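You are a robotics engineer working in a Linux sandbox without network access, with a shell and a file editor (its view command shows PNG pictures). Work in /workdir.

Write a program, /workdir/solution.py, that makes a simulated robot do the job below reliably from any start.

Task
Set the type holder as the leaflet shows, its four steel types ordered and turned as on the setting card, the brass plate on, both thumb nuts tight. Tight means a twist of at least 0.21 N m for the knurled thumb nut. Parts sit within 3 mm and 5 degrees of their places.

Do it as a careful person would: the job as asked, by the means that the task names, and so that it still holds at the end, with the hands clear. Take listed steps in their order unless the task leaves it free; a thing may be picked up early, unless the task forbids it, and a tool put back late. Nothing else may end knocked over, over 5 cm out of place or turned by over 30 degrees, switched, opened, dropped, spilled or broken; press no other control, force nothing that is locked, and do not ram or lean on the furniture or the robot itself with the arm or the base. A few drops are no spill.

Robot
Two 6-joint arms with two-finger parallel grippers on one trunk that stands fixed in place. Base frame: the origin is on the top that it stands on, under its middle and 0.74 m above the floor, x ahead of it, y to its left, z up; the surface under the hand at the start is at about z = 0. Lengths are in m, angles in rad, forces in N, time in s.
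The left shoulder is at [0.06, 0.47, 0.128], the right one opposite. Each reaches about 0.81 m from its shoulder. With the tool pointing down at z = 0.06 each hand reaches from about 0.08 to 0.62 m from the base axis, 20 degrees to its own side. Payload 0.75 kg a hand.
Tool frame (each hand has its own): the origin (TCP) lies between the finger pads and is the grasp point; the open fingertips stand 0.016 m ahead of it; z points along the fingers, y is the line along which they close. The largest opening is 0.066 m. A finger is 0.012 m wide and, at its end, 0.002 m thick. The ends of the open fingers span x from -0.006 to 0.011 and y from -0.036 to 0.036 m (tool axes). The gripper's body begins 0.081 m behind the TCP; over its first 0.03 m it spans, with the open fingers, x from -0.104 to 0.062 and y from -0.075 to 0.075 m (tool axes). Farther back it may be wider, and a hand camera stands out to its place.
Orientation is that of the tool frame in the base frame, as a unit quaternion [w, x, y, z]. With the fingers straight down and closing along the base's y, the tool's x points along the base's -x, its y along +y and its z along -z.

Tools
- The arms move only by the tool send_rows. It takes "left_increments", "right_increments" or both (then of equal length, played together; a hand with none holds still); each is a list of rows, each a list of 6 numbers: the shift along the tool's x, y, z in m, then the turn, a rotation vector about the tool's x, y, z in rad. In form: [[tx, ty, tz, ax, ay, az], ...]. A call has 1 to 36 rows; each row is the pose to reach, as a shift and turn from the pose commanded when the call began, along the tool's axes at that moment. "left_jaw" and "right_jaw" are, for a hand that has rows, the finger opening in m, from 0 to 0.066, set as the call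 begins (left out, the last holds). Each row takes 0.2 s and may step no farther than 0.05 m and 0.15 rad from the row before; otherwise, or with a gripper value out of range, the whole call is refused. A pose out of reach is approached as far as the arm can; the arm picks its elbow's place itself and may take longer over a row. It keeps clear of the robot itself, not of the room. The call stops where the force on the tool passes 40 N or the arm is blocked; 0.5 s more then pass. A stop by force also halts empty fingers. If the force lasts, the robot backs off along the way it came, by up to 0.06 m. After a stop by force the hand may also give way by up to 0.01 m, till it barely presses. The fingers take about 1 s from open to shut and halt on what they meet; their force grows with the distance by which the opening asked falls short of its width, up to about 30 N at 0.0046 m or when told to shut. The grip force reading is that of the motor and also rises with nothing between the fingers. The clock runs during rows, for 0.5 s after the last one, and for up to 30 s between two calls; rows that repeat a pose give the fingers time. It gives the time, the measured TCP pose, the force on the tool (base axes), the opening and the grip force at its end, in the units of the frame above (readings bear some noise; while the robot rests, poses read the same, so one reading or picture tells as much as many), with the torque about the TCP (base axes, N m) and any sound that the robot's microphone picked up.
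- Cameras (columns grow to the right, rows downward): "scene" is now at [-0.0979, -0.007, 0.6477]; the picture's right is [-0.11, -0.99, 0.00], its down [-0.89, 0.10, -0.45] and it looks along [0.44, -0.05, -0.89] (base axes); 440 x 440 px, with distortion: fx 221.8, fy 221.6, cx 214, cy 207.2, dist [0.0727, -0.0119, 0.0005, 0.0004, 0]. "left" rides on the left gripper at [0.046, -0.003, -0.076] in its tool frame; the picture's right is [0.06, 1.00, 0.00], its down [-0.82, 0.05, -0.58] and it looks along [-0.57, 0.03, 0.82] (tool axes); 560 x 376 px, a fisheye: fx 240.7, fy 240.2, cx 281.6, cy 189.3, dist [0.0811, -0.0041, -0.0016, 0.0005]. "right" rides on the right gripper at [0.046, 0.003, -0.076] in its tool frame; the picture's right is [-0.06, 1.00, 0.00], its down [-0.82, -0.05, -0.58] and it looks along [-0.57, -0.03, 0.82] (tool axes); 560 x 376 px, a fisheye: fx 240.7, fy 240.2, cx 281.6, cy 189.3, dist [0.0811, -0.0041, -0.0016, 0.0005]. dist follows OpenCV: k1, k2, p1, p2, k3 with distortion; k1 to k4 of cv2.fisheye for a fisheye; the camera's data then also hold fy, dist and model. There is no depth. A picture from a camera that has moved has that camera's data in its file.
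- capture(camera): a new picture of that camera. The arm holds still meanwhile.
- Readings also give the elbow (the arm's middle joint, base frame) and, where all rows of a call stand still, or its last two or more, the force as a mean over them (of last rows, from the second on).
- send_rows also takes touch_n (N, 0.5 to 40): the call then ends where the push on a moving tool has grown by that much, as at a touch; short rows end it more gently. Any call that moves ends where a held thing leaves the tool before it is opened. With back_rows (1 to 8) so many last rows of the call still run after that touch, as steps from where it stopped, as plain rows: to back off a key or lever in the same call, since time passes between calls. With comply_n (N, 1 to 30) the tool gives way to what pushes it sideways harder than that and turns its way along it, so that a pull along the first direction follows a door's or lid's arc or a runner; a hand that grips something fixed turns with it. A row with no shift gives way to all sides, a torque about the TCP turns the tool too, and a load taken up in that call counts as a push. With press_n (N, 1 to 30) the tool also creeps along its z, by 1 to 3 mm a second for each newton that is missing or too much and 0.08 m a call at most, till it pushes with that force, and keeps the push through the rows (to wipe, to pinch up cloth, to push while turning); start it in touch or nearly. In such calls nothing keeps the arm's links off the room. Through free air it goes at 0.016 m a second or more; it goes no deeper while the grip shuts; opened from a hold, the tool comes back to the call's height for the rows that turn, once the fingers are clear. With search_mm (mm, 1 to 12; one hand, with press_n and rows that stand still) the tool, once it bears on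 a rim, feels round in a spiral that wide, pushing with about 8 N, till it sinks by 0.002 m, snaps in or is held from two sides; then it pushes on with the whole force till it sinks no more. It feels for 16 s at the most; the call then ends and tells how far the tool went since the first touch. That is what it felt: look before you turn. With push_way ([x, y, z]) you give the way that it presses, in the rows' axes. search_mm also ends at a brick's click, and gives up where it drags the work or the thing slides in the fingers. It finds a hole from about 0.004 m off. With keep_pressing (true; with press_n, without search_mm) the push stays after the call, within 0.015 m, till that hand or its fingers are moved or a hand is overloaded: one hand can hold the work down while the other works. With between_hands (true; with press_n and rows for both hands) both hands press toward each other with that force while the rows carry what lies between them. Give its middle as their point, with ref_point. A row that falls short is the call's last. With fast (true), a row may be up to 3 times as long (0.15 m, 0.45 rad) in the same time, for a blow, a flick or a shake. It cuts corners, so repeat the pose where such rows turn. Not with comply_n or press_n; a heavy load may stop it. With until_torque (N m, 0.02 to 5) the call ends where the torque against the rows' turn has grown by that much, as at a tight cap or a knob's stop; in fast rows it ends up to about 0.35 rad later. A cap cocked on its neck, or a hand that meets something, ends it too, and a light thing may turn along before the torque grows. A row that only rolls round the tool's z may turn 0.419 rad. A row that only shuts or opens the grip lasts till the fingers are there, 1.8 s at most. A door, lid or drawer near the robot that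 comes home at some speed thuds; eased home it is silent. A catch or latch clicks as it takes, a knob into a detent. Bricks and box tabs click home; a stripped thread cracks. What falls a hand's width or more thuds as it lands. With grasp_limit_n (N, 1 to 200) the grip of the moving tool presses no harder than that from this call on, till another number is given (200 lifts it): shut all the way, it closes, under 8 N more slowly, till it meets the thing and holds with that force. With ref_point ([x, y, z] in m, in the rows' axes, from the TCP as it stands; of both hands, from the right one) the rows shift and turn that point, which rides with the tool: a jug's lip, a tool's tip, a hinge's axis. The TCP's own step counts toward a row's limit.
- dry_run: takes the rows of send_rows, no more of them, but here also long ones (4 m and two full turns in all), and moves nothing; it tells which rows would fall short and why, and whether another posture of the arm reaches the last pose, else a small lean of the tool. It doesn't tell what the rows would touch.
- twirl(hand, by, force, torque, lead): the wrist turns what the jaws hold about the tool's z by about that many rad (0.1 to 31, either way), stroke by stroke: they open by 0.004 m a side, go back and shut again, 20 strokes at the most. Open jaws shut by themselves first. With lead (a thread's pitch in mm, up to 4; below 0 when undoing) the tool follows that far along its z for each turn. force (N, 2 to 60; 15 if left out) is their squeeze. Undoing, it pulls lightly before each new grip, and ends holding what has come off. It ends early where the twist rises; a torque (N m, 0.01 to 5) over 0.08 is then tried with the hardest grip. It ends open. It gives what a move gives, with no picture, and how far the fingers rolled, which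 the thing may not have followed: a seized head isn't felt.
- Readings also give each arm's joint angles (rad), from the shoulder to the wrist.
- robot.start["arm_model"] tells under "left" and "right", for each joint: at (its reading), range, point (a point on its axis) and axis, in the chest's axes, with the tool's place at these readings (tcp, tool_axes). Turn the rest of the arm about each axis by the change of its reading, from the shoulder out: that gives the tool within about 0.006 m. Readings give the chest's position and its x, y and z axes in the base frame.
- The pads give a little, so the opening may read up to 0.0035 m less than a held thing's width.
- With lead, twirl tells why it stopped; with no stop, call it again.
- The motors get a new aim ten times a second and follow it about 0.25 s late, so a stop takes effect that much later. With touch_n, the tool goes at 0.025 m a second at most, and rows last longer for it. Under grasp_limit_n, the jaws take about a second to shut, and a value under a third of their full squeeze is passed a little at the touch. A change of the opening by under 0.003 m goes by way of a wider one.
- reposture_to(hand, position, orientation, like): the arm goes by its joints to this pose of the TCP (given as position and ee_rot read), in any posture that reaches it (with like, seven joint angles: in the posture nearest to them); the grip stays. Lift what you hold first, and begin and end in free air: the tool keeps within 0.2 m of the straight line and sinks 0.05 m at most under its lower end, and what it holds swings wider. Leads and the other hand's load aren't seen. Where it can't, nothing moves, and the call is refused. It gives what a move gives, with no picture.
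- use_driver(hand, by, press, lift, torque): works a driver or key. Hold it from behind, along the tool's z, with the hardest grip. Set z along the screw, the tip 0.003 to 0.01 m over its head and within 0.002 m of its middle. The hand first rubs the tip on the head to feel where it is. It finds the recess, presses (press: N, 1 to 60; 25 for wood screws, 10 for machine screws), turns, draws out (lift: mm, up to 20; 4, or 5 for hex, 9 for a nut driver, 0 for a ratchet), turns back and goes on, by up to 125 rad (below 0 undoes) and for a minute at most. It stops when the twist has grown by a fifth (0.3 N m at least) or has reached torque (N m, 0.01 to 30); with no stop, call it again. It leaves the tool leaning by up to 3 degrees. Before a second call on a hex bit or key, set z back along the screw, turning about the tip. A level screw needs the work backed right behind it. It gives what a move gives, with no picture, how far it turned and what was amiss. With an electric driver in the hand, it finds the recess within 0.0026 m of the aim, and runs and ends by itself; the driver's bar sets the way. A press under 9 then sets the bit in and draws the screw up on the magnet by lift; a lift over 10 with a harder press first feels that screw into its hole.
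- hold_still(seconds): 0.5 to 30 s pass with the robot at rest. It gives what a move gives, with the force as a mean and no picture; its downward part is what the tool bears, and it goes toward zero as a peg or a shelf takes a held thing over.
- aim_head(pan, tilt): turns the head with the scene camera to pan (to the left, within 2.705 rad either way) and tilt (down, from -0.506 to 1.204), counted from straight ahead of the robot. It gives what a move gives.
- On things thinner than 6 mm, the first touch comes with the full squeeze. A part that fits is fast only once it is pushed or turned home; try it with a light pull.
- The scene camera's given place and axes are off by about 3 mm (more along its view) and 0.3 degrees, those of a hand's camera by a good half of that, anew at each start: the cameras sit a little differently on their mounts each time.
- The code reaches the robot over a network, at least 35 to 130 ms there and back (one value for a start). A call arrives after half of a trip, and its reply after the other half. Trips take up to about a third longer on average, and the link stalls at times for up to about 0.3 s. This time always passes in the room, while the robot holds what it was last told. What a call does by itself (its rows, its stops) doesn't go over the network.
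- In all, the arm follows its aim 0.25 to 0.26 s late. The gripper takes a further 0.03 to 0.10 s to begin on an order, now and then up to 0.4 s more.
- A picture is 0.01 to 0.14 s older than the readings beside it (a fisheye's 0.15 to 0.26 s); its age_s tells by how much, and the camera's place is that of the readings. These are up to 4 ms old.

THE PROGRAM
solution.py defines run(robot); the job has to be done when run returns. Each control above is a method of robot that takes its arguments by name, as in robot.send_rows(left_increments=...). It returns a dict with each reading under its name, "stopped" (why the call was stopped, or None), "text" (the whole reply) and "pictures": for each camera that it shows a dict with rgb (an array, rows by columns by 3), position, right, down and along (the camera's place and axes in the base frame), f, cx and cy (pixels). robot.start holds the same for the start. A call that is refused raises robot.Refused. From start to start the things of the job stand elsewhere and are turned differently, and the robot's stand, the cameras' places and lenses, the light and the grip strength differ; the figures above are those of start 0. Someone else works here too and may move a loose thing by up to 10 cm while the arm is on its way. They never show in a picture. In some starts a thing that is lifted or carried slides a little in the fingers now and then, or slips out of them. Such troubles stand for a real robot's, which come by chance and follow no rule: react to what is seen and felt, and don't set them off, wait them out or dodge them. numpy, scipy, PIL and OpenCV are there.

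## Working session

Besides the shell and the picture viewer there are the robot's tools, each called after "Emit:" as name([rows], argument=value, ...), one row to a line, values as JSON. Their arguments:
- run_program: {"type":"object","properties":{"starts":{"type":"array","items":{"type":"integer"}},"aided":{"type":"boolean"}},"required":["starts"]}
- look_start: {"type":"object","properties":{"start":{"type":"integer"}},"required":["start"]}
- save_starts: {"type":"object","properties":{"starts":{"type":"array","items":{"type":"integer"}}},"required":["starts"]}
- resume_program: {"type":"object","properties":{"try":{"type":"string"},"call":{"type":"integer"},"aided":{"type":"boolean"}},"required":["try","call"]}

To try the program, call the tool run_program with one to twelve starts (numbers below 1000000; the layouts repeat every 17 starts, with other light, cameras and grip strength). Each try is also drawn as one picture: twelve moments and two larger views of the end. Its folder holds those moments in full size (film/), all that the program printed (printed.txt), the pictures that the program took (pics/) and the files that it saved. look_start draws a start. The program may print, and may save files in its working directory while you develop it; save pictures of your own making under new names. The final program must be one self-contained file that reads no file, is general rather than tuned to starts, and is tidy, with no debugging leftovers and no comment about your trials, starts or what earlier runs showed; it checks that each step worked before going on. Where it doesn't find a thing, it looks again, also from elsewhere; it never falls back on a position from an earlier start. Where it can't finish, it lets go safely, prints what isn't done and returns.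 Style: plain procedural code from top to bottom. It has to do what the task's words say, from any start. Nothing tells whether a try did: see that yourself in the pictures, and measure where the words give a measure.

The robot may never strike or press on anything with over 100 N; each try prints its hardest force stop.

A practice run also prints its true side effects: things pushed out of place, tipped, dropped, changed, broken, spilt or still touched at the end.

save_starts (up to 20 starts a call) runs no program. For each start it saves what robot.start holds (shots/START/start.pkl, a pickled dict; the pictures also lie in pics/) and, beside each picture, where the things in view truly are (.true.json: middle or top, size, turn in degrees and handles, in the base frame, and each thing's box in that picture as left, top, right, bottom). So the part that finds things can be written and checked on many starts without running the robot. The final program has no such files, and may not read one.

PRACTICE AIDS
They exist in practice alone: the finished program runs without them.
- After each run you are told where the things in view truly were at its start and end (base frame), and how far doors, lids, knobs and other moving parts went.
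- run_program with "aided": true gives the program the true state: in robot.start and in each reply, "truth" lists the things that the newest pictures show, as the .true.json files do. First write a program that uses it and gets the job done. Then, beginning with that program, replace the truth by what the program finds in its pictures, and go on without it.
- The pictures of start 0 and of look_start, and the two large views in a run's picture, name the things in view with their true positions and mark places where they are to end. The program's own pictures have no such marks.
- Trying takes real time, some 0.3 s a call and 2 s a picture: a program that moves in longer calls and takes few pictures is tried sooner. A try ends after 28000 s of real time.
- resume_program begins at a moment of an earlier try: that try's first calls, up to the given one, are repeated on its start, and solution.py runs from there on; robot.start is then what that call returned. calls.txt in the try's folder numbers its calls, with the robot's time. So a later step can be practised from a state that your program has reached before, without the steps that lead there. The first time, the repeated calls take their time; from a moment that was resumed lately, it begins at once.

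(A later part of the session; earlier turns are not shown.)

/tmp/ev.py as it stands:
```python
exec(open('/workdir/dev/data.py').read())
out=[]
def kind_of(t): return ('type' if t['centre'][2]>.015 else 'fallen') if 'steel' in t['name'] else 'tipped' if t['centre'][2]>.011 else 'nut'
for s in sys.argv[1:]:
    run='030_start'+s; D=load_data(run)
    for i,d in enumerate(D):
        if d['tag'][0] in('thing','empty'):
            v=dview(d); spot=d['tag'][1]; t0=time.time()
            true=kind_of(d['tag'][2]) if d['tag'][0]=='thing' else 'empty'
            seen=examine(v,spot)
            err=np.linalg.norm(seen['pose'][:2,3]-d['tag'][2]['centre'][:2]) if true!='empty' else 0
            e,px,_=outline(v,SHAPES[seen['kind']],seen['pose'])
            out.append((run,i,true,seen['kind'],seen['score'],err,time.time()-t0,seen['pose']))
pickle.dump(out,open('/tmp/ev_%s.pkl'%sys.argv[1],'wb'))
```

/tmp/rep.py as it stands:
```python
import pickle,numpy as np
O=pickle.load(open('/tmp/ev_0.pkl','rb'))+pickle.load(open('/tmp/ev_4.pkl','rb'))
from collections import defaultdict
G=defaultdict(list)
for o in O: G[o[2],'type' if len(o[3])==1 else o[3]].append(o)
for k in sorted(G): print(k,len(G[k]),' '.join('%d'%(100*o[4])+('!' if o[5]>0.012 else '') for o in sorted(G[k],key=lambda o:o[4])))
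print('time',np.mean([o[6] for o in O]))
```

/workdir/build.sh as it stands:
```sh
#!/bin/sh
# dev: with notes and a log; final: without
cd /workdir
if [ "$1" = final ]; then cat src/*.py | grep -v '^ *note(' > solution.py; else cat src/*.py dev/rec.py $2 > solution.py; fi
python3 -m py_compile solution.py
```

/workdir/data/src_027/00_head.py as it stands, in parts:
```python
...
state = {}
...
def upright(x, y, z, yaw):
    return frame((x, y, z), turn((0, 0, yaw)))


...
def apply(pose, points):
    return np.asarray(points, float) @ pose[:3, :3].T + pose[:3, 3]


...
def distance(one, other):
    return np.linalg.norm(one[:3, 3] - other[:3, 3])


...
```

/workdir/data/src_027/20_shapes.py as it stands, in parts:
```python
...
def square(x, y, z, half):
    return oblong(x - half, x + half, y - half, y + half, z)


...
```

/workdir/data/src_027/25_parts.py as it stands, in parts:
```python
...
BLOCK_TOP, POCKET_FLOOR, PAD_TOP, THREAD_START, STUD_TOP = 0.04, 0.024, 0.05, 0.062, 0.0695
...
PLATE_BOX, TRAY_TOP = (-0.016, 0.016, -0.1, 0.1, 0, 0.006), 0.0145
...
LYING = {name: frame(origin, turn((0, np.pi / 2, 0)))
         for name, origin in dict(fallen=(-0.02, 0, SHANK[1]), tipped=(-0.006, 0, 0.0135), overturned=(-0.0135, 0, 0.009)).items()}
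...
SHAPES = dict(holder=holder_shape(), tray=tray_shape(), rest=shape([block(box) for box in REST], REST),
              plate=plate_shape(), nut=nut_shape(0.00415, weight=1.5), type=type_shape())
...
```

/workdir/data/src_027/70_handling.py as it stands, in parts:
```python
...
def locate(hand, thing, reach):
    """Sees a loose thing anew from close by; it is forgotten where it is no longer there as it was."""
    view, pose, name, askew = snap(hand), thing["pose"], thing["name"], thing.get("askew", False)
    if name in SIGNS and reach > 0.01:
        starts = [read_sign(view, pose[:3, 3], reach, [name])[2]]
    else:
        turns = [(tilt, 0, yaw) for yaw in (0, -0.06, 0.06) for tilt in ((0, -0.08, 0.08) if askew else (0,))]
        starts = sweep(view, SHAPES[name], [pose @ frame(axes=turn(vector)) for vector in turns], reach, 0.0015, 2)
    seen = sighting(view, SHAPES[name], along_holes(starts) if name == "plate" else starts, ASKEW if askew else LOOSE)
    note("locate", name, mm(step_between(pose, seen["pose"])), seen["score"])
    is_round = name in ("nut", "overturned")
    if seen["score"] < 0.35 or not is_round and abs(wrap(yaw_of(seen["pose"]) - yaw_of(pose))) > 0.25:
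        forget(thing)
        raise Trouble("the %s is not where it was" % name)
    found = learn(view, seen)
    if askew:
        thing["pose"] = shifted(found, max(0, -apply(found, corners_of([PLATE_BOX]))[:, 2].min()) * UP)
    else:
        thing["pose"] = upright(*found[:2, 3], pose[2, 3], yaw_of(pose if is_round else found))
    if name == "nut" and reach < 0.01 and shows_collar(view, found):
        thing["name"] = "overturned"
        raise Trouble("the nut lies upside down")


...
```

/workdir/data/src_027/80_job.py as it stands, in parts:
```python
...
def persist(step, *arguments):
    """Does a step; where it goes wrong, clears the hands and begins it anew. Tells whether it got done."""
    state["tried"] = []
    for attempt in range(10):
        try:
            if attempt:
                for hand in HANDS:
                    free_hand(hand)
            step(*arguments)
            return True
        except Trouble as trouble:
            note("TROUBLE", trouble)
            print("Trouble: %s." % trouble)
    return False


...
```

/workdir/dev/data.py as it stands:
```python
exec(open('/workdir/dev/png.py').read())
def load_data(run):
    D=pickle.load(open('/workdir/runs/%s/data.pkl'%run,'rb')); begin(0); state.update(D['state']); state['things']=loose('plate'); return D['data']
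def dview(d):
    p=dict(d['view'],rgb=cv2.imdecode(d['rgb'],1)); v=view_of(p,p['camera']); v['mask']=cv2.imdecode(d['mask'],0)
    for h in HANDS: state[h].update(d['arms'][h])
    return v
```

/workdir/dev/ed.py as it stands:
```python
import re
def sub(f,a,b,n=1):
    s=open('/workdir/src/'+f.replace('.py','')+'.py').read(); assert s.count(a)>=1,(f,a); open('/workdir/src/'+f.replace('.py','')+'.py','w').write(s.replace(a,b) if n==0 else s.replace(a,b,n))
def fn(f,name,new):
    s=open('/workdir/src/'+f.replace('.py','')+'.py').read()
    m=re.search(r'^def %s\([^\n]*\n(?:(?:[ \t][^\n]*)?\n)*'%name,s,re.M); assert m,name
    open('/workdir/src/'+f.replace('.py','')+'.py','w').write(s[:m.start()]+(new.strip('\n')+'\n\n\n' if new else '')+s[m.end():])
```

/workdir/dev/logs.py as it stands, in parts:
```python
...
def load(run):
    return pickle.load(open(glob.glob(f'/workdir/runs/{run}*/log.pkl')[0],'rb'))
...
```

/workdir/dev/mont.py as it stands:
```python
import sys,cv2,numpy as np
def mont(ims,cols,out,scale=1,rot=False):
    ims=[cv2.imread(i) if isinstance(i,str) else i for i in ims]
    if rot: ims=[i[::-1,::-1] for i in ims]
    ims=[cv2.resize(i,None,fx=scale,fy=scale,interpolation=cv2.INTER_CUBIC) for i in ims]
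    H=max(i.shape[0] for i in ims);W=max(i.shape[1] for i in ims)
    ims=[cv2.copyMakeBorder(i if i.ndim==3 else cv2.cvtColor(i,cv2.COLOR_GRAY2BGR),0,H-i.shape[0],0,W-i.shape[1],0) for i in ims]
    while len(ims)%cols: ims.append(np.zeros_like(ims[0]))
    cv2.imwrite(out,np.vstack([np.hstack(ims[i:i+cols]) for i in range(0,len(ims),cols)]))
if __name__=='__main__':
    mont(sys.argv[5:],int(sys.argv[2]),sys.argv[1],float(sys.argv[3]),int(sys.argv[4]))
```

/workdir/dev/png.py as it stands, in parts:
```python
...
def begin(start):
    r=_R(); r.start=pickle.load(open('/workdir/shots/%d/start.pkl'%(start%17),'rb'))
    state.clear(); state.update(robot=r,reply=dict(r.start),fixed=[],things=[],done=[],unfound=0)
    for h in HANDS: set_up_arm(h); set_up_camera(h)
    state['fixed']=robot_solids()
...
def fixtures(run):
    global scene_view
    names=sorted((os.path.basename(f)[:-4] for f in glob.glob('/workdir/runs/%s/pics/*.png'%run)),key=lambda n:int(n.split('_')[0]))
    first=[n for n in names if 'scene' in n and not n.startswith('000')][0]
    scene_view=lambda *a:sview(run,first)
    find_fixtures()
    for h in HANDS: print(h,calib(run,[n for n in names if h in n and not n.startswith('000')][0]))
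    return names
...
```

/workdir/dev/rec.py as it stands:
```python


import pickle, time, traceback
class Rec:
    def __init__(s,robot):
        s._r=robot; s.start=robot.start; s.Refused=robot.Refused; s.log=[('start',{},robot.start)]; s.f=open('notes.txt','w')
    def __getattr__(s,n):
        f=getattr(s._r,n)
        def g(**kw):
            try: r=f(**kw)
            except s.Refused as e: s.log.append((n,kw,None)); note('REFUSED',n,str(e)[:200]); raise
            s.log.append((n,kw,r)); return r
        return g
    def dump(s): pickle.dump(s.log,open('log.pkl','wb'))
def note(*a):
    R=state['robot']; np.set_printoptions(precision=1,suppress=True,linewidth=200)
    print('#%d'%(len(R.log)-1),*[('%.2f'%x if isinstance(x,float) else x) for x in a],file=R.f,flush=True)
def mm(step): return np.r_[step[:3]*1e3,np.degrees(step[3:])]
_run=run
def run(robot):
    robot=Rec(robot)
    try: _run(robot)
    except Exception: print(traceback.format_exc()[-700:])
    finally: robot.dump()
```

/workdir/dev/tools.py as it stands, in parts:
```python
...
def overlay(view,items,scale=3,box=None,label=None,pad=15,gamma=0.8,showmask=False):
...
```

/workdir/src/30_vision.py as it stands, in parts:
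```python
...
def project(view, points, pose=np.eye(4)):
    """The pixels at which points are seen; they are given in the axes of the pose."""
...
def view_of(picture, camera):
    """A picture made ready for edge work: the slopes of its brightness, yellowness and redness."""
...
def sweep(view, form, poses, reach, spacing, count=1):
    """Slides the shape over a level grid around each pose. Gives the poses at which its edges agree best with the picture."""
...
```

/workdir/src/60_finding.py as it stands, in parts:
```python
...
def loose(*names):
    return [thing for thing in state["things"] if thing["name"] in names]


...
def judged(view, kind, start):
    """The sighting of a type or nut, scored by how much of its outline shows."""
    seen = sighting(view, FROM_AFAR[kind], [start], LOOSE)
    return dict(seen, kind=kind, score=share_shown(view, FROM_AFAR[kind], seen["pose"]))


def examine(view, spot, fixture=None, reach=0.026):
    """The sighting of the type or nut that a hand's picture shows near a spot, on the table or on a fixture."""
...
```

```bash
cd /workdir; cat > /tmp/tops.py <<'E'
exec(open('/workdir/dev/png.py').read())
ims=[]
for s in range(6):
    out,st=pickle.load(open('/workdir/data/drop%d.pkl'%s,'rb')); begin(s); state.update(st); state['things']=loose('plate')
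    k=0
    for d in out:
        if d.get('at') not in('tray','holder'): continue
        v=view_of(d['view'],d['view']['camera']); v['mask']=d['view']['mask']
        if d['at']=='tray': spots=square(0,0,TRAY_TOP,0.025)
        else:
            side=(1,-1)[k]; k+=1; spots=[(0, side * 0.018, BLOCK_TOP), (0, side * 0.05, BLOCK_TOP), (0, side * 0.08, PAD_TOP)]
        R=sorted((examine(v,p,d['at']) for p in apply(state[d['at']],spots)),key=lambda r:-r['score'])
        R=[r for i,r in enumerate(R) if all(distance(r['pose'],q['pose'])>0.015 for q in R[:i])][:2]
        c=project(v,apply(state[d['at']],np.mean(spots,0))).astype(int)
        ims.append(overlay(v,[(SHAPES[r['kind']],r['pose']) for r in R if r['score']>0.2],1.3,(c[0]-85,c[1]-85,c[0]+85,c[1]+85),' '.join('%s %.2f'%(r['kind'][:4],r['score']) for r in R),dot=9))
mont(ims,6,'/workdir/v/a.png')
E
python3 /tmp/tops.py & (python3 /tmp/ev.py 0 1 2 3; python3 /tmp/ev.py 4 5 7 9); wait; python3 /tmp/rep.py
```

```text
('empty', 'fallen') 4 4 13 15 18
('empty', 'nut') 2 17 18
('empty', 'tipped') 6 8 9 15 20 26 29
('fallen', 'fallen') 12 41 49 50! 51 54! 54 56 61 62 65 67 68!
('fallen', 'type') 3 59! 61! 62!
('nut', 'fallen') 1 9!
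('nut', 'nut') 42 43 47 48 51 53 53 53 54 54 55 56 57 57 57 57 57 59 59 59 60 60 60 61 62 63 63 63 64 64 64 67 67 68 68 68 69 70 73 73 75 76 78
('nut', 'tipped') 1 9!
('tipped', 'tipped') 3 38 48 54
('type', 'type') 81 41 42 44 46 48 50 50 50! 50 51 51 52 52 53 53 53 54 54 55 55 55 55 55 55 56! 56 57 58 58 58 58 58! 58 58 59 59 59 59 59 59 59 59 59 60 60! 60 60 60 61 62 62 62 62 62 62 62 62 63 63 63 63 64 64 65 65 67 67 67 67 68 68 68 68 70 70 71 72 72 73 74 76
time 0.19093546867370606
```

View /workdir/v/a.png

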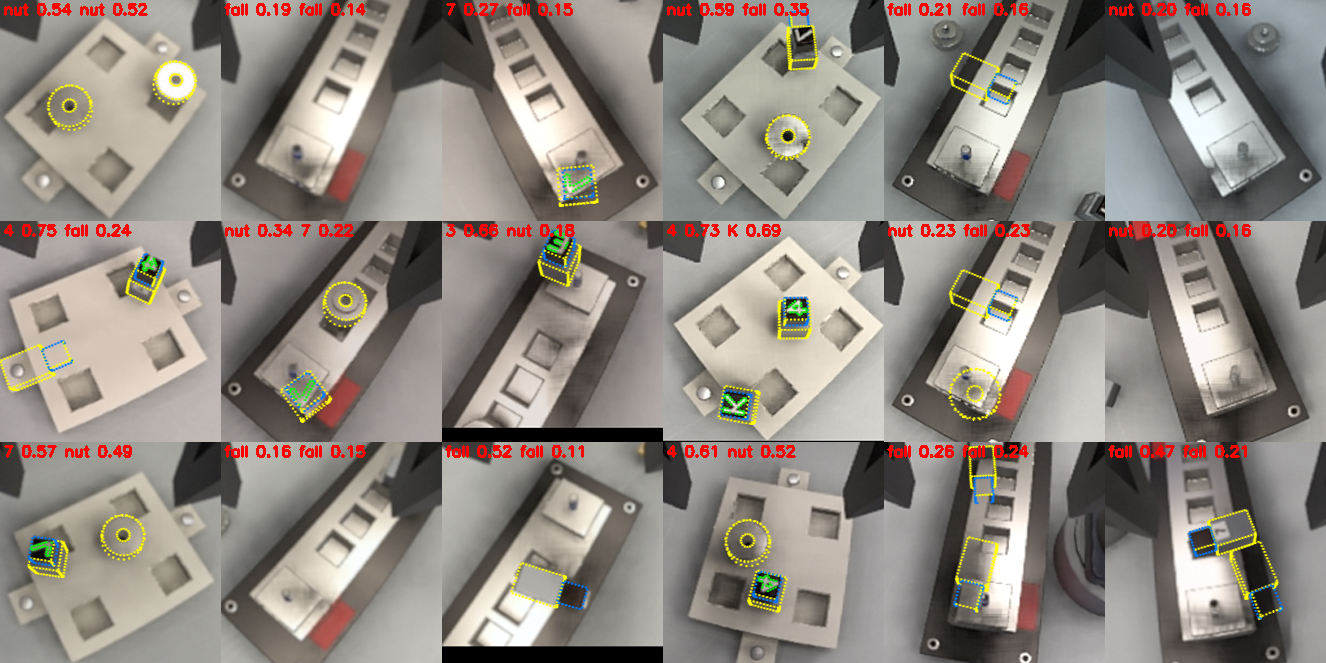

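```bash
cd /workdir; sed -n 526,552p runs/027_start0/notes.txt | cut -c1-210; sed -n 1003,1009p runs/027_start0/notes.txt | cut -c1-210; for s in 1 2 4 5; do echo == $s; grep "FORCED\|TROUBLE\|^#[0-9]* take" runs/027_start$s/notes.txt | grep -v "forced drop" | cut -c1-100 | awk '{k=$2$3$4$5$6; if(k!=p) print; p=k}' | head -32; done
```

```text
#446 examine [291.6 188.3  14.5] fallen 0.48 7 0.67
#449 examine [281.9 191.4  14.5] fallen 0.64 7 0.72
#460 take fallen left direct 0.63 lean 0.92 [282.6 190.4  14.5] [173.6 366.4  20. ] 18.00
#465 locate fallen [13.7 -1.2  1.6 -0.9  1.1  4.9] 0.43
#470 locate fallen [-0.8 -0.5  0.1 -0.1  0.   1.1] 0.38
#473 shut fallen left [-1.7 -1.1 -1.7 -0.3 -0.4 -0.3] 17.00 29.70
#475 in hand [-1.1  0.   0.3  0.   0.1  0. ] 0.31 width 12.30
#475 in hand [ 0.3 -0.   2.7  0.  -5.8 -0. ] 0.47 width 12.30
#480 in hand [-0.4  0.  -0.1  0.1  0.1  0. ] 0.41 width 12.30
#480 in hand [ 1.9  0.   3.9  0.  -6.9  0. ] 0.58 width 12.30
#482 press 2 {} None [] [1.3, -2.3, 4.0]
#483 put down [17.1  1.7  0.7  0.2  0.7 -0.3]
#483 TROUBLE something lies where the fallen is to be put down
#490 in hand [-1.4  0.   0.3  0.  -0.1 -0. ] 0.50 width 12.20
#492 press 2 {} None [] [-1.3, 0.7, 3.8]
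#493 put down [  3.3   0.4   6.9  -0.1 -12.9   0.7]
#506 take fallen left direct 0.85 lean 0.32 [299.6 191.5  14.5] [129. 150.  20.] 12.60
#512 locate fallen [-15.6   0.2  -0.8   0.7  -0.1  -0.2] 0.59
#516 locate fallen [ 0.2  0.3  0.8 -0.  -0.1  0.3] 0.65
#517 shut fallen left [-0.8 -0.1  0.3 -0.   0.2  0.3] 12.10 30.20
#519 in hand [ 0.8  0.1  2.6  0.  -3.3 -0.1] 0.69 width 12.10
#524 in hand [-0.2 -0.1 -0.5  0.   1.2  0.2] 0.80 width 12.10
#526 press 2 {} None [] [-0.4, 1.4, 5.9]
#527 put down [ 4.1  1.  -2.6  0.4 -1.7  0.2]
#534 examine [123.2 150.8   0. ] tipped 0.50 3 0.94
#539 examine [123.5 137.1   0. ] 3 0.57 3 0.95
#552 take 3 left direct 0.41 lean 0.00 [121.7 155.5   0. ] [249.1 -16.5  24. ] 18.00
#818 examine [248.5  -1.8  40. ] fallen 0.68 7 0.71
#831 dry run: 8 row 7, 8 (row 7: the arm would meet the robot's body; short by 0.011 m and 0.017 rad; no clear posture reaches the last po
#832 take fallen left direct 0.82 lean 0.65 [242.5  -0.4  40. ] [ 113.6 -186.4   20. ] 12.60
#837 locate fallen [-6.6 -3.6 -3.2  0.3 -0.9  1.7] 0.61
#841 locate fallen [ 1.4  0.6  0.8  0.3 -0.1 -0.4] 0.56
#841 TROUBLE the fingers do not get around the fallen
#842 TROUBLE no hand can grip the fallen
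== 1
#54 take K right direct 0.55 lean 0.00 [158.4  49.3   0. ] [253.1 -67.   24. ] 18.00
#74 FORCED drop K holder [272.7 -82.7   0. ]
#101 take fallen right relay 0.29 lean 0.32 [358.5 -85.2   0. ] [90. 60.  0.] 18.00
#136 take fallen right direct 0.18 lean 0.92 [88.5 61.   0. ] [ 293.6 -246.4   20. ] 18.00
#141 TROUBLE the fallen is not where it was
#164 take fallen left direct 0.21 lean 0.92 [88.3 53.7 -0. ] [173.6 366.4  20. ] 18.00
#212 take K left direct 1.01 lean 0.15 [178.9 362.7   0. ] [253.1 -67.   24. ] 18.00
#252 take 4 left direct 0.54 lean 0.00 [339.7 214.6   0. ] [253. -41.  24.] 18.00
#271 FORCED drop 4 tray [216.9 244.5   0. ]
#289 take fallen left direct 0.22 lean 0.65 [237.2 359.    0. ] [159. 150.  20.] 18.00
#330 take 4 left direct 0.49 lean 0.00 [150.2 145.1   0. ] [253. -41.  24.] 18.00
#370 take 3 left direct 0.64 lean 0.00 [287.2 135.2   0. ] [252.9 -15.   24. ] 18.00
#387 FORCED drop 3 tray [255.3 259.5   0. ]
#394 TROUBLE no hand can grip the fallen
#563 take 3 left direct 0.43 lean 0.00 [253.8 263.6  14.5] [252.9 -15.   24. ] 18.00
#602 take 7 left direct 0.41 lean 0.00 [339.4  99.5   0. ] [252.7  11.   24. ] 18.00
#619 FORCED drop 7 tray [275.3 231.6   0. ]
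#728 TROUBLE no hand can grip the fallen
== 2
#54 take K left direct 0.41 lean 0.00 [157.7  90.6   0. ] [249.1  80.   24. ] 18.00
#69 FORCED drop K holder [230.  150.3   0. ]
#171 take K left direct 0.50 lean 0.00 [231.  154.9  40. ] [249.1  80.   24. ] 18.00
#212 take 4 left direct 0.62 lean 0.00 [349.9 159.8   0. ] [249.1 106.   24. ] 18.00
#253 take 3 left direct 0.61 lean 0.00 [ 84.5 221.9   0. ] [249.1 132.   24. ] 18.00
#291 take 7 left direct 0.46 lean 0.00 [279.1 517.9   0. ] [249.1 158.   24. ] 18.00
#342 take plate right relay 0.56 lean 0.00 [ 214.2 -141.    14. ] [90. 90.  0.] 32.00
#374 take plate left direct 0.31 lean 0.00 [91.2 92.7  0. ] [249.1 119.   50. ] 32.00
#390 FORCED drop plate 0.68 [228.6  35.3  33.9]
#404 take plate left direct 1.03 lean 0.00 [181.1  39.7   5. ] [249.1 119.   50. ] 32.00
#444 take nut right direct 0.04 lean 0.00 [ 132.6 -139.6    0. ] [249.1  33.   62. ] 28.00
#460 FORCED drop nut rest [ 217.8 -154.6    0. ]
#574 take nut right direct 0.35 lean 0.00 [ 215.7 -154.1    5. ] [249.1  33.   62. ] 28.00
#624 take nut right relay 0.05 lean 0.00 [ 273.4 -184.7    0. ] [150. -30.   0.] 28.00
#658 take nut left direct 0.04 lean 0.00 [149.9 -29.5   0. ] [249.1 205.   62. ] 28.00
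#673 FORCED drop nut holder [245.9  91.4   0. ]
#691 take nut left direct 0.18 lean 0.00 [ 95.3 266.1   0. ] [249.1 205.   62. ] 28.00
== 4
#54 take K left direct 0.54 lean 0.00 [378.4 346.5   0. ] [302.8  34.8  24. ] 18.00
#71 FORCED drop K holder [321.  120.3   0. ]
#209 take K left direct 0.48 lean 0.00 [317.1 119.9  40. ] [302.8  34.8  24. ] 18.00
#249 take 4 left direct 0.46 lean 0.00 [409.9 431.3   0. ] [302.8  60.8  24. ] 18.00
#294 take 3 left direct 0.56 lean 0.00 [227.6  39.7   0. ] [302.9  86.8  24. ] 18.00
#309 FORCED drop 3 tray [313.7 354.    0. ]
#407 take 3 left direct 0.47 lean 0.00 [311.2 355.9  14.5] [302.9  86.8  24. ] 18.00
#446 take 7 left direct 0.66 lean 0.00 [148.1 198.6   0. ] [302.9 112.8  24. ] 18.00
#468 FORCED drop 7 tray [292.4 351.3   0. ]
#548 TROUBLE no hand can grip the fallen
#733 take 7 left direct 0.47 lean 0.00 [273.4 360.4  14.5] [302.9 112.8  24. ] 18.00
#737 TROUBLE the 7 is not where it was
#890 TROUBLE no hand can grip the fallen
#1489 take 7 left direct 0.74 lean 0.00 [273.1 346.9  14.5] [302.9 112.8  24. ] 18.00
#1498 TROUBLE the 7 is not where it was
#1557 TROUBLE no hand can grip the fallen
== 5
#60 take K right direct 0.58 lean 0.00 [228.2 -23.8   0. ] [101.7 -61.5  24. ] 18.00
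#77 FORCED drop K holder [108.5 -26.5   0. ]
#173 TROUBLE no hand can grip the fallen
```

```bash
cd /workdir; python3 - <<'E'
exec(open('/workdir/dev/ed.py').read())
sub('70_handling','''reach, 0.0015, 2)
''','''reach, 0.0015, 6 if name in LYING else 2)
    if name in LYING:
        starts = [max(starts, key=lambda start: judged(view, name, start)["score"])]
''')
sub('70_handling','''for yaw in (0, -0.06, 0.06) for tilt''','''for yaw in np.arange(-2, 3) * 0.06 if name in LYING or abs(yaw) < 0.1 for tilt''') if 0 else 0
sub('80_job','for attempt in range(10):','for attempt in range(14):')
E
sed -n '/^def locate/,/^def holding/p' src/70_handling.py
```

```text
def locate(hand, thing, reach):
    """Sees a loose thing anew from close by; it is forgotten where it is no longer there as it was."""
    view, pose, name, askew = snap(hand), thing["pose"], thing["name"], thing.get("askew", False)
    if name in SIGNS and reach > 0.01:
        starts = [read_sign(view, pose[:3, 3], reach, [name])[2]]
    else:
        turns = [(tilt, 0, yaw) for yaw in (0, -0.06, 0.06) for tilt in ((0, -0.08, 0.08) if askew else (0,))]
        starts = sweep(view, SHAPES[name], [pose @ frame(axes=turn(vector)) for vector in turns], reach, 0.0015, 6 if name in LYING else 2)
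    if name in LYING:
        starts = [max(starts, key=lambda start: judged(view, name, start)["score"])]
    seen = sighting(view, SHAPES[name], along_holes(starts) if name == "plate" else starts, ASKEW if askew else LOOSE)
    note("locate", name, mm(step_between(pose, seen["pose"])), seen["score"])
    is_round = name in ("nut", "overturned")
    if seen["score"] < 0.35 or not is_round and abs(wrap(yaw_of(seen["pose"]) - yaw_of(pose))) > 0.25:
        forget(thing)
        raise Trouble("the %s is not where it was" % name)
    found = learn(view, seen)
    if askew:
        thing["pose"] = shifted(found, max(0, -apply(found, corners_of([PLATE_BOX]))[:, 2].min()) * UP)
    else:
        thing["pose"] = upright(*found[:2, 3], pose[2, 3], yaw_of(pose if is_round else found))
    if name == "nut" and reach < 0.01 and shows_collar(view, found):
        thing["name"] = "overturned"
        raise Trouble("the nut lies upside down")


def holding(hand):
```

```bash
cd /workdir; python3 - <<'E'
exec(open('/workdir/dev/ed.py').read())
sub('70_handling','''reach, 0.0015, 6 if name in LYING else 2)
    if name in LYING:
        starts = [max(starts, key=lambda start: judged(view, name, start)["score"])]
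''','''reach, 0.0015, 2)
''')
sub('70_handling','''reach, [name])[2]]
    else:
''','''reach, [name])[2]]
    elif name in LYING:
        starts = sweep(view, SHAPES[name], [pose @ upright(0, 0, 0, yaw) for yaw in np.arange(-3, 4) * 0.05], reach, 0.0015, 7)
        starts = [max(starts, key=lambda start: judged(view, name, start)["score"])]
    else:
''')
E
sed -i 's/    finally: robot.dump()/    finally: 0 and robot.dump()/' dev/rec.py
./build.sh dev dev/x_force.py
```

```text
(no output)
```

Emit:
run_program(starts=[0,1,3,4,5,6])

```text
start 0: the program ran to its end; ended at 1091 s after 981 calls; force stops 0; side effects: none; picture: runs/031_start0/film.png
truly, at the start (base frame, m): steel type middle [0.134, -0.033, 0.021], turned -50.0 degrees; steel type middle [0.126, 0.262, 0.021], turned 37.0 degrees; steel type middle [0.141, 0.088, 0.021], turned 11.0 degrees; steel type middle [0.176, 0.005, 0.021], turned 179.0 degrees; brass retaining plate middle [0.213, -0.29, 0.017], turned -90.0 degrees; knurled thumb nut middle [0.302, -0.286, 0.008], turned 73.0 degrees; knurled thumb nut middle [0.333, -0.058, 0.008], turned -88.0 degrees; setting card middle [0.522, 0.199, 0.089], turned -73.0 degrees; type holder leaflet middle [0.511, -0.22, 0.133], turned -85.0 degrees
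truly, at the end (base frame, m): steel type middle [0.086, -0.038, 0.009], turned -46.0 degrees; steel type middle [0.126, 0.262, 0.021], turned 37.0 degrees; steel type middle [0.141, 0.088, 0.021], turned 11.0 degrees; steel type middle [0.176, 0.005, 0.021], turned 179.0 degrees; brass retaining plate middle [0.213, -0.29, 0.017], turned -90.0 degrees; knurled thumb nut middle [0.302, -0.286, 0.008], turned 73.0 degrees; knurled thumb nut middle [0.336, -0.061, 0.008], turned -84.0 degrees; type holder leaflet middle [0.511, -0.22, 0.133], turned -85.0 degrees
Trouble: forced drop.
Trouble: the fingers do not get around the fallen.
Trouble: the fingers do not get around the fallen.
Trouble: the fallen is not where it was.
Trouble: the fallen is not where it was.
Trouble: the fingers do not get around the fallen.
Trouble: the fingers do not get around the fallen.
Trouble: the fingers do not get around the fallen.
Trouble: the fingers do not get around the fallen.
Trouble: the fallen is not where it was.
Trouble: no hand can bring the fallen to its place.
Trouble: no hand can bring the fallen to its place.
Trouble: no hand can bring the fallen to its place.
Trouble: no hand can bring the fallen to its place.
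Not done: setting the type K, setting the type 4, setting the type 3, setting the type 7, putting the plate on, screwing the right nut on tight, screwing the left nut on tight.

start 1: the program ran to its end; ended at 831 s after 713 calls; force stops 0; side effects: none; picture: runs/031_start1/film.png
truly, at the start (base frame, m): steel type middle [0.153, 0.047, 0.021], turned 79.0 degrees; steel type middle [0.339, 0.211, 0.021], turned 65.0 degrees; steel type middle [0.285, 0.131, 0.021], turned 165.0 degrees; steel type middle [0.335, 0.096, 0.021], turned -69.0 degrees; brass retaining plate middle [0.212, -0.29, 0.017], turned -91.0 degrees; knurled thumb nut middle [0.336, -0.046, 0.008], turned 18.0 degrees; knurled thumb nut middle [0.29, -0.38, 0.008], turned -18.0 degrees; type holder leaflet middle [0.539, -0.273, 0.133], turned -83.0 degrees; setting card middle [0.468, 0.126, 0.089], turned -97.0 degrees
truly, at the end (base frame, m): steel type middle [0.248, -0.069, 0.045], turned -90.0 degrees; steel type middle [0.248, -0.043, 0.045], turned -90.0 degrees; steel type middle [0.248, -0.017, 0.045], turned -90.0 degrees; steel type middle [0.248, 0.009, 0.045], turned -90.0 degrees; brass retaining plate middle [0.311, -0.085, 0.008], turned -85.0 degrees; knurled thumb nut middle [0.335, -0.025, 0.008], turned 50.0 degrees; knurled thumb nut middle [0.29, -0.38, 0.008], turned -18.0 degrees; type holder leaflet middle [0.539, -0.273, 0.133], turned -83.0 degrees
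Trouble: forced drop.
Trouble: no hand can grip the fallen.
Trouble: no hand can grip the fallen.
Trouble: no hand can grip the fallen.
Trouble: no hand can grip the fallen.
Trouble: no hand can grip the fallen.
Trouble: no hand can grip the fallen.
Trouble: no hand can grip the fallen.
Trouble: no hand can grip the fallen.
Trouble: no hand can grip the fallen.
Trouble: forced drop.
Trouble: no hand can grip the fallen.
Trouble: no hand can grip the fallen.
Trouble: forced drop.
Trouble: forced drop.
Trouble: forced drop.
Trouble: no hand can grip the plate.
Trouble: no hand can grip the plate.
Trouble: no hand can grip the plate.
Trouble: no hand can grip the plate.
Trouble: no hand can grip the plate.
Trouble: no hand can grip the plate.
Trouble: no hand can grip the plate.
Trouble: no hand can grip the plate.
Trouble: no hand can grip the plate.
Trouble: no hand can grip the plate.
Trouble: no hand can grip the plate.
Trouble: no hand can grip the plate.
Trouble: no hand can grip the plate.
Not done: putting the plate on, screwing the right nut on tight, screwing the left nut on tight.

start 3: the program ran to its end; ended at 1077 s after 994 calls; force stops 1, the hardest at 40 N; side effects: none; picture: runs/031_start3/film.png
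truly, at the start (base frame, m): steel type middle [0.339, 0.423, 0.021], turned -147.0 degrees; steel type middle [0.127, 0.008, 0.021], turned -97.0 degrees; steel type middle [0.345, 0.314, 0.021], turned 132.0 degrees; steel type middle [0.299, 0.225, 0.021], turned -5.0 degrees; brass retaining plate middle [0.163, -0.19, 0.017], turned -90.0 degrees; knurled thumb nut middle [0.37, 0.128, 0.008], turned -130.0 degrees; knurled thumb nut middle [0.085, -0.233, 0.008], turned 109.0 degrees; setting card middle [0.491, 0.354, 0.089], turned -109.0 degrees; type holder leaflet middle [0.46, -0.129, 0.133], turned -86.0 degrees
truly, at the end (base frame, m): steel type middle [0.198, 0.031, 0.045], turned -90.0 degrees; steel type middle [0.198, 0.057, 0.045], turned -90.0 degrees; steel type middle [0.198, 0.083, 0.045], turned -90.0 degrees; steel type middle [0.198, 0.109, 0.045], turned -90.0 degrees; brass retaining plate middle [0.198, 0.07, 0.053], turned -90.0 degrees; knurled thumb nut middle [0.198, 0.155, 0.07], turned 66.0 degrees; knurled thumb nut middle [0.198, -0.015, 0.07], turned 109.0 degrees; setting card middle [0.491, 0.354, 0.089], turned -109.0 degrees
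Trouble: forced drop.
Trouble: the fingers did not close on the fallen.
Trouble: forced drop.
Trouble: the fingers do not get around the plate.
Trouble: a pose is out of the left arm's reach.
Trouble: forced drop.
Trouble: the nut lies upside down.
Trouble: the fingers do not get around the tipped.
Trouble: forced drop.
Trouble: the nut lies upside down.
Trouble: the fingers do not get around the overturned.
Trouble: the tipped is not where it was.
Done.

start 4: the program ran to its end; ended at 701 s after 631 calls; force stops 0; side effects: none; picture: runs/031_start4/film.png
truly, at the start (base frame, m): steel type middle [0.375, 0.341, 0.021], turned -168.0 degrees; steel type middle [0.408, 0.425, 0.021], turned 59.0 degrees; steel type middle [0.219, 0.036, 0.021], turned 43.0 degrees; steel type middle [0.143, 0.196, 0.021], turned 68.0 degrees; brass retaining plate middle [0.263, -0.19, 0.017], turned -90.0 degrees; knurled thumb nut middle [0.385, -0.082, 0.008], turned 67.0 degrees; knurled thumb nut middle [0.339, -0.22, 0.008], turned 41.0 degrees; type holder leaflet middle [0.573, -0.188, 0.133], turned -96.0 degrees; setting card middle [0.571, 0.345, 0.089], turned -77.0 degrees
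truly, at the end (base frame, m): steel type middle [0.314, 0.115, 0.061], turned -90.0 degrees; steel type middle [0.408, 0.425, 0.021], turned 59.0 degrees; steel type middle [0.219, 0.036, 0.021], turned 43.0 degrees; steel type middle [0.143, 0.196, 0.021], turned 68.0 degrees; brass retaining plate middle [0.263, -0.19, 0.017], turned -90.0 degrees; knurled thumb nut middle [0.385, -0.082, 0.008], turned 67.0 degrees; knurled thumb nut middle [0.339, -0.22, 0.008], turned 41.0 degrees; setting card middle [0.571, 0.345, 0.089], turned -77.0 degrees
Trouble: forced drop.
Trouble: the fallen is not where it was.
Trouble: the fallen is not where it was.
Trouble: the fingers did not close on the fallen.
Trouble: the fallen is not where it was.
Trouble: the fallen is not where it was.
Trouble: the fallen is not where it was.
Trouble: the fingers did not close on the fallen.
Trouble: the fallen is not where it was.
Trouble: the fingers did not close on the fallen.
Trouble: the fallen is not where it was.
Trouble: the fingers did not close on the fallen.
Trouble: the fingers do not get around the fallen.
Trouble: the fingers do not get around the fallen.
Not done: setting the type K, setting the type 4, setting the type 3, setting the type 7, putting the plate on, screwing the right nut on tight, screwing the left nut on tight.

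start 5: the program ran to its end; ended at 506 s after 585 calls; force stops 0; side effects: none; picture: runs/031_start5/film.png
truly, at the start (base frame, m): steel type middle [0.224, -0.028, 0.021], turned 68.0 degrees; steel type middle [0.191, -0.11, 0.021], turned 168.0 degrees; steel type middle [0.228, -0.091, 0.021], turned -114.0 degrees; steel type middle [0.219, 0.087, 0.021], turned -123.0 degrees; brass retaining plate middle [0.063, -0.29, 0.017], turned -90.0 degrees; knurled thumb nut middle [-0.059, -0.275, 0.008], turned 164.0 degrees; knurled thumb nut middle [0.162, -0.368, 0.008], turned 128.0 degrees; type holder leaflet middle [0.387, -0.341, 0.133], turned -97.0 degrees; setting card middle [0.351, 0.145, 0.089], turned -82.0 degrees
truly, at the end (base frame, m): steel type middle [0.098, -0.069, 0.045], turned -90.0 degrees; steel type middle [0.146, 0.345, 0.009], turned 3.0 degrees; steel type middle [0.228, -0.091, 0.021], turned -114.0 degrees; steel type middle [0.219, 0.087, 0.021], turned -123.0 degrees; brass retaining plate middle [0.063, -0.29, 0.017], turned -90.0 degrees; knurled thumb nut middle [-0.059, -0.275, 0.008], turned 164.0 degrees; knurled thumb nut middle [0.162, -0.368, 0.008], turned 128.0 degrees; type holder leaflet middle [0.387, -0.341, 0.133], turned -97.0 degrees; setting card middle [0.351, 0.145, 0.089], turned -82.0 degrees
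Trouble: forced drop.
Trouble: forced drop.
Trouble: the 4 has slipped out of the fingers.
Trouble: the 4 has slipped out of the fingers.
Trouble: the fallen has slipped out of the fingers.
Trouble: no hand can grip the fallen.
Trouble: no hand can grip the fallen.
Trouble: no hand can grip the fallen.
Trouble: no hand can grip the fallen.
Trouble: no hand can grip the fallen.
Trouble: no hand can grip the fallen.
Trouble: no hand can grip the fallen.
Trouble: no hand can grip the fallen.
Trouble: no hand can grip the fallen.
Trouble: no hand can grip the fallen.
Not done: setting the type 4, setting the type 3, setting the type 7, putting the plate on, screwing the right nut on tight, screwing the left nut on tight.

start 6: the program ran to its end; ended at 1649 s after 1391 calls; force stops 0; side effects: none; picture: runs/031_start6/film.png
truly, at the start (base frame, m): steel type middle [0.205, 0.236, 0.021], turned 130.0 degrees; steel type middle [0.188, 0.02, 0.021], turned 79.0 degrees; steel type middle [0.465, 0.154, 0.021], turned 68.0 degrees; steel type middle [0.1, -0.001, 0.021], turned 83.0 degrees; brass retaining plate middle [0.263, -0.29, 0.017], turned -90.0 degrees; knurled thumb nut middle [0.371, -0.231, 0.008], turned 62.0 degrees; knurled thumb nut middle [0.316, -0.175, 0.008], turned -150.0 degrees; type holder leaflet middle [0.583, -0.274, 0.133], turned -90.0 degrees; setting card middle [0.64, 0.193, 0.089], turned -91.0 degrees
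truly, at the end (base frame, m): steel type middle [0.298, -0.069, 0.045], turned -90.0 degrees; steel type middle [0.298, -0.026, 0.05], turned -90.0 degrees; steel type middle [0.465, 0.154, 0.021], turned 68.0 degrees; steel type middle [0.1, -0.001, 0.021], turned 83.0 degrees; brass retaining plate middle [0.263, -0.29, 0.017], turned -90.0 degrees; knurled thumb nut middle [0.371, -0.231, 0.008], turned 62.0 degrees; knurled thumb nut middle [0.316, -0.175, 0.008], turned -150.0 degrees
Trouble: the left arm was stopped on its way (stopped in row 4 (left hand): the held thing left the tool; the commanded pose is now the measured one).
Trouble: forced drop.
Trouble: the fallen has slipped out of the fingers.
Trouble: the left arm was stopped on its way (stopped in row 3 (left hand): the held thing left the tool; the commanded pose is now the measured one).
Trouble: the left arm has no free way.
Trouble: the 4 does not sit in its place.
Trouble: the 4 is not where it was.
Trouble: the 4 was not found.
Trouble: the 4 was not found.
Trouble: the 4 was not found.
Trouble: the fingers did not close on the fallen.
Trouble: the 4 was not found.
Trouble: the fallen is not where it was.
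Trouble: the fallen is not where it was.
Trouble: the fallen is not where it was.
Trouble: the fingers did not close on the fallen.
Trouble: the fallen is not where it was.
Trouble: no hand can grip the fallen.
Trouble: the fallen is not where it was.
Not done: setting the type 4, setting the type 3, setting the type 7, putting the plate on, screwing the right nut on tight, screwing the left nut on tight.
```

```bash
cd /workdir; grep -v "dry run\| spot " runs/031_start0/notes.txt | sed -n '14,62p' | cut -c1-150
```

```text
#62 locate K [ 0.2  2.   3.7  0.5 -0.7 -1.6] 0.80
#66 locate K [ 0.   0.4  0.4  0.1 -0.1 -0.2] 0.69
#67 shut K right [-1.1  0.1  0.3 -0.1 -0.  -0.1] 17.30 29.80
#69 in hand [ 0.1 -1.6  0.4  0.2 -0.2 -0. ] 0.74 width 17.30
#73 FORCED drop K holder [ 251.6 -100.3    0. ]
#73 TROUBLE forced drop
#73 search 1 0
#80 examine [331.6  11.   -0. ] fallen 0.37 4 0.77
#100 take fallen right relay 0.19 lean 0.00 [333.4   8.1  -0. ] [  90. -150.    0.] 18.00
#104 locate fallen [-3.2 -0.2 -2.1 -0.2  0.1 -3.8] 0.71
#108 locate fallen [-0.1 -0.   1.1  0.  -0.2  0.6] 0.74
#109 shut fallen right [ 0.5 -0.3  1.  -0.1  0.1  0.6] 17.50 29.90
#111 in hand [ 0.7 -0.2  1.8 -0.1 -0.3  0.2] 0.67 width 17.50
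#116 in hand [ 0.6  0.1 -0.5  0.1 -1.  -0.1] 0.66 width 17.50
#118 press 2 {} None [] [-0.8, 0.4, 1.7]
#118 put down [ 0.6 -1.1  1.5  0.2  0.  -0.1]
#134 take fallen left direct 0.11 lean 0.92 [  91.2 -150.3    0. ] [ 90. 159.  20.] 18.00
#138 locate fallen [8.  0.3 0.9 0.1 0.2 1.2] 0.36
#143 locate fallen [-7.2  1.1 -1.2  0.1  0.  -2.8] 0.40
#148 TROUBLE the fingers do not get around the fallen
#164 take fallen right direct 0.30 lean 0.92 [  91.7 -148.4    0. ] [  90. -159.   20.] 18.00
#169 locate fallen [ 0.2 17.2 -2.3 -0.1 -0.7 -5.5] 0.37
#174 locate fallen [-10.6  -0.8   0.2  -0.1   0.3   5.8] 0.44
#178 TROUBLE the fingers do not get around the fallen
#194 take fallen right direct 0.57 lean 0.32 [  71.7 -143.9    0. ] [ 129. -150.   20.] 12.60
#198 locate fallen [ -8.1   2.4  -3.2  -0.3   0.4 -14.6] 0.62
#198 TROUBLE the fallen is not where it was
#199 search 1 0
#207 examine [  64.  -142.2    0. ] fallen 0.49 4 0.68
#220 take fallen left direct 0.78 lean 0.92 [  65.4 -150.9    0. ] [ 126.4 -216.4   20. ] 18.00
#225 locate fallen [13.   6.9  0.5 -0.2  0.   8.5] 0.34
#225 TROUBLE the fallen is not where it was
#226 search 1 0
#235 examine [  64.  -142.2    0. ] fallen 0.55 4 0.68
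#255 take fallen right relay 0.36 lean 0.33 [  65.9 -150.6    0. ] [120. -60.   0.] 18.00
#260 locate fallen [-1.1  0.2 -9.3 -1.4  1.  -2.3] 0.67
#264 locate fallen [-0.5  1.4  1.1  0.3  0.1  0.3] 0.62
#265 shut fallen right [ 1.7  0.7 -3.9 -0.3  0.3  0.5] 17.00 30.00
#267 in hand [ 1.9  0.5  2.9 -0.   0.2 -0.5] 0.68 width 17.00
#273 in hand [ 1.2 -0.3  3.3  0.  -0.5 -0.1] 0.60 width 17.00
#275 press 2 {} None [] [-0.7, 0.8, 3.6]
#276 put down [ 0.   0.8  7.2 -0.  -0.2 -0.1]
#292 take fallen right direct 0.20 lean 0.92 [120.5 -60.6   0. ] [  90. -159.   20.] 18.00
#296 locate fallen [ 3.7 -6.   1.3 -1.8 -0.4 -9.3] 0.42
#301 locate fallen [-7.4  0.3 -0.9  0.1 -0.1  1. ] 0.37
#301 TROUBLE the fingers do not get around the fallen
#316 take fallen right direct 0.31 lean 0.65 [121.8 -58.4   0. ] [126.4 -83.6  20. ] 18.00
#321 locate fallen [ 3.1  0.8 -0.2 -0.3 -0.1  7.5] 0.63
#325 locate fallen [-0.6 -3.5  1.6 -0.1  0.2 -0.1] 0.52
```

```bash
cd /workdir; cat > dev/look.py <<'E'
"""python3 dev/look.py RUN capture_call... : montage of the pictures taken at these calls of the notes."""
import sys,os,glob,cv2,numpy as np
sys.path.insert(0,'/workdir/dev')
from mont import mont
run=sys.argv[1]; d='/workdir/runs/'+run
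caps=[int(l.split()[0]) for l in open(d+'/calls.txt') if 'capture' in l]
files=[f for f in sorted(glob.glob(d+'/pics/*.png'),key=lambda f:int(os.path.basename(f).split('_')[0])) if not os.path.basename(f).startswith('000')]
ims=[]
for a in sys.argv[2:]:
    k=max(i for i,c in enumerate(caps) if c<=int(a)); f=files[k]; im=cv2.imread(f); im=(255*(im/255.)**0.75).astype(np.uint8)
    im=cv2.resize(im[110:310,70:370],None,fx=1.866,fy=1.866,interpolation=cv2.INTER_CUBIC) if 'scene' in f else im[::-1,::-1].copy()
    cv2.putText(im,'%d %s'%(caps[k],os.path.basename(f)[:-4]),(5,18),0,0.6,(0,0,255),2); ims.append(im)
mont(ims,2 if len(ims)<5 else 3,'/workdir/v/a.png',1 if len(ims)<5 else 0.8)
E
echo ok
```

```text
ok
```

```bash
cd /workdir; python3 dev/look.py 031_start0 80 104 138 143 169 174 225 296 301
```

```text
(no output)
```

View /workdir/v/a.png

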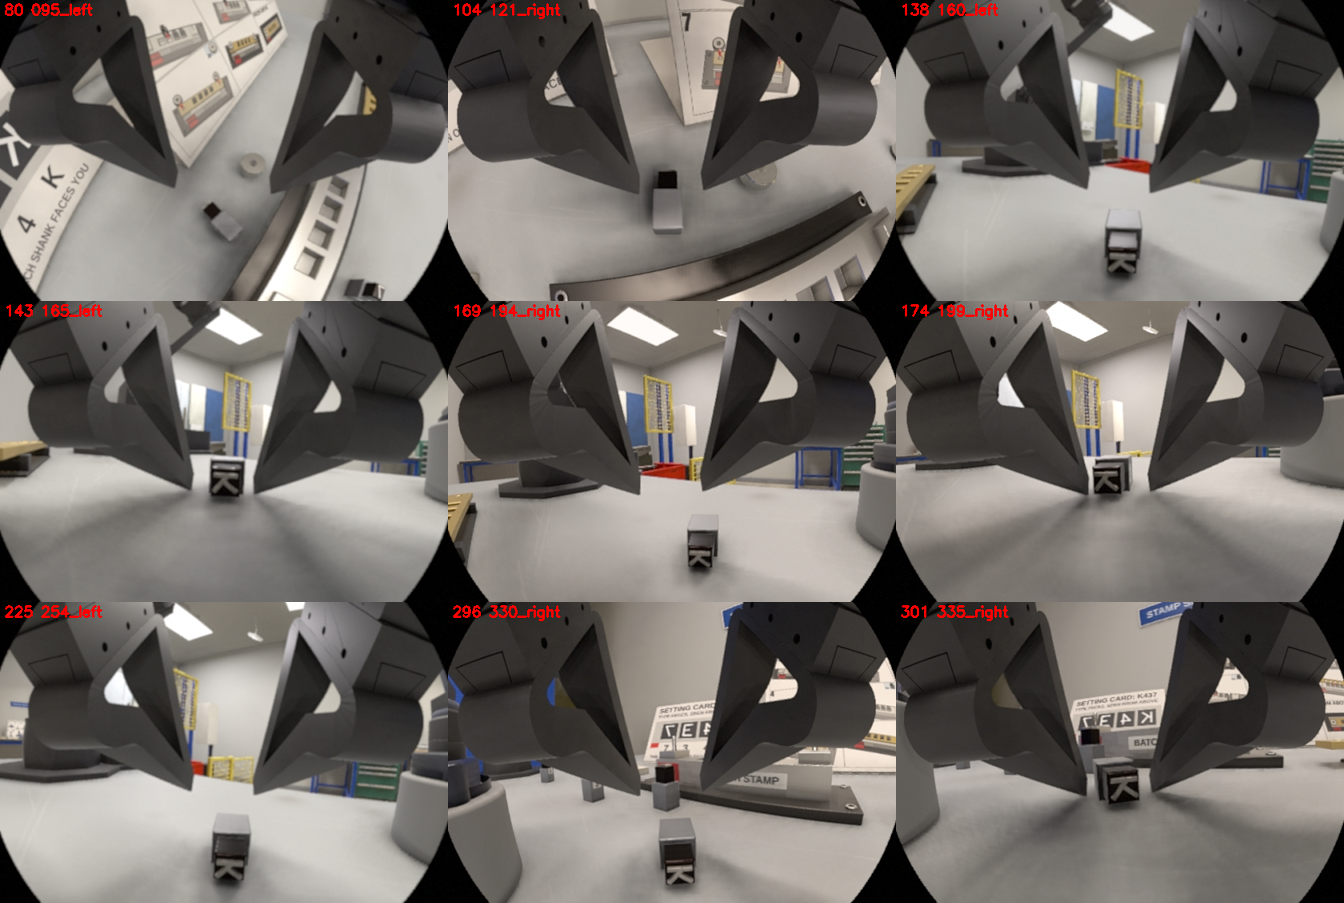

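```bash
cd /workdir; diff data/src_023/50_room.py src/50_room.py | head -60; diff data/src_023/70_handling.py src/70_handling.py | head -40; grep -h "take \(fallen\|tipped\|overturned\)" runs/0{18,19,20,21,22,23,24}_*/notes.txt | awk '{print $3,$5,$8}' | sort | uniq -c
```

```text
4a5,6
> GRIPPER_BODY = [(-0.026, 0.029, -0.075, 0.075, -0.098, -0.072), (0.045, 0.062, -0.011, 0.011, -0.094, -0.071),  # rail, camera
>                 (-0.113, -0.06, -0.032, 0.032, -0.134, -0.096), (-0.032, 0.032, -0.032, 0.032, -0.23, -0.12)]  # bracket, wrist
32a35,42
> def assembly():
>     """The holder with what is set on it so far."""
>     parts = [moved(shape_of(thing), inverse(state["holder"]) @ thing["pose"]) for thing in state["done"]]
>     for part, thing in zip(parts, state["done"]):
>         part["edges"] = part["edges"][:0 if thing["name"] != "plate" else None]
>     return joined(SHAPES["holder"], *parts)
> 
> 
45,48c55,58
<     rim = np.array([(-0.104, 0.03, 0), (-0.035, 0.075, 0), (0.035, 0.075, 0), (0.07, 0.03, 0)])
<     rim = np.vstack([rim, rim[::-1] * (1, -1, 1)])
<     rim = np.vstack([np.linspace(a, b, 4, endpoint=False) for a, b in zip(rim, np.roll(rim, -1, 0))])
<     return np.vstack([points, rim - 0.079 * UP, rim * 0.5 - 0.079 * UP, rim - 0.115 * UP, rim * 0.35 - 0.2 * UP])
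---
>     for box in GRIPPER_BODY:
>         lines = [np.linspace(low, high, 2 + int((high - low) / 0.03)) for low, high in zip(box[0::2], box[1::2])]
>         points += [(x, y, z) for x in lines[0] for y in lines[1] for z in lines[2] if x in box[:2] or y in box[2:4] or z == box[5]]
>     return np.array(points)
63,64c73,75
<     """Whether the wrist stays bent its usual way and the elbow stays over the table."""
<     return angles[4] > 0.2 + spare and abs(elbow_at(hand, angles)[1]) < 0.63 - spare / 10
---
>     """Whether the wrist stays bent its usual way and off the waist's axis, and the elbow stays over the table."""
>     elbow, wrist = joint_at(hand, angles, 2), joint_at(hand, angles, 4) - state[hand]["point"][0]
>     return angles[4] > 0.2 + spare and abs(elbow[1]) < 0.63 - spare / 10 and np.hypot(*wrist[:2]) > 0.065 + spare / 10
109c109
<     view, pose, name = snap(hand), thing["pose"], thing["name"]
---
>     view, pose, name, askew = snap(hand), thing["pose"], thing["name"], thing.get("askew", False)
111a112,114
>     elif name in LYING:
>         starts = sweep(view, SHAPES[name], [pose @ upright(0, 0, 0, yaw) for yaw in np.arange(-3, 4) * 0.05], reach, 0.0015, 7)
>         starts = [max(starts, key=lambda start: judged(view, name, start)["score"])]
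113,114c116,118
<         starts = sweep(view, SHAPES[name], [pose @ upright(0, 0, 0, yaw) for yaw in (0, -0.06, 0.06)], reach, 0.0015, 2)
<     seen = sighting(view, SHAPES[name], along_holes(starts) if name == "plate" else starts, LOOSE)
---
>         turns = [(tilt, 0, yaw) for yaw in (0, -0.06, 0.06) for tilt in ((0, -0.08, 0.08) if askew else (0,))]
>         starts = sweep(view, SHAPES[name], [pose @ frame(axes=turn(vector)) for vector in turns], reach, 0.0015, 2)
>     seen = sighting(view, SHAPES[name], along_holes(starts) if name == "plate" else starts, ASKEW if askew else LOOSE)
121c125,128
<     thing["pose"] = upright(*found[:2, 3], pose[2, 3], yaw_of(pose if is_round else found))
---
>     if askew:
>         thing["pose"] = shifted(found, max(0, -apply(found, corners_of([PLATE_BOX]))[:, 2].min()) * UP)
>     else:
>         thing["pose"] = upright(*found[:2, 3], pose[2, 3], yaw_of(pose if is_round else found))
234c241
<         thing["pose"] = levelled(rests, pose[2, 3])
---
>         thing.update(pose=levelled(rests, pose[2, 3]), askew=False)
      2 fallen direct 0.32
      5 fallen direct 0.65
      6 fallen direct 0.92
      6 fallen relay 0.00
      5 fallen relay 0.33
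      3 overturned direct 0.65
      1 overturned relay 0.65
      2 tipped direct 0.92
      1 tipped relay 0.00
      2 tipped relay 0.32
      2 tipped relay 0.33
```

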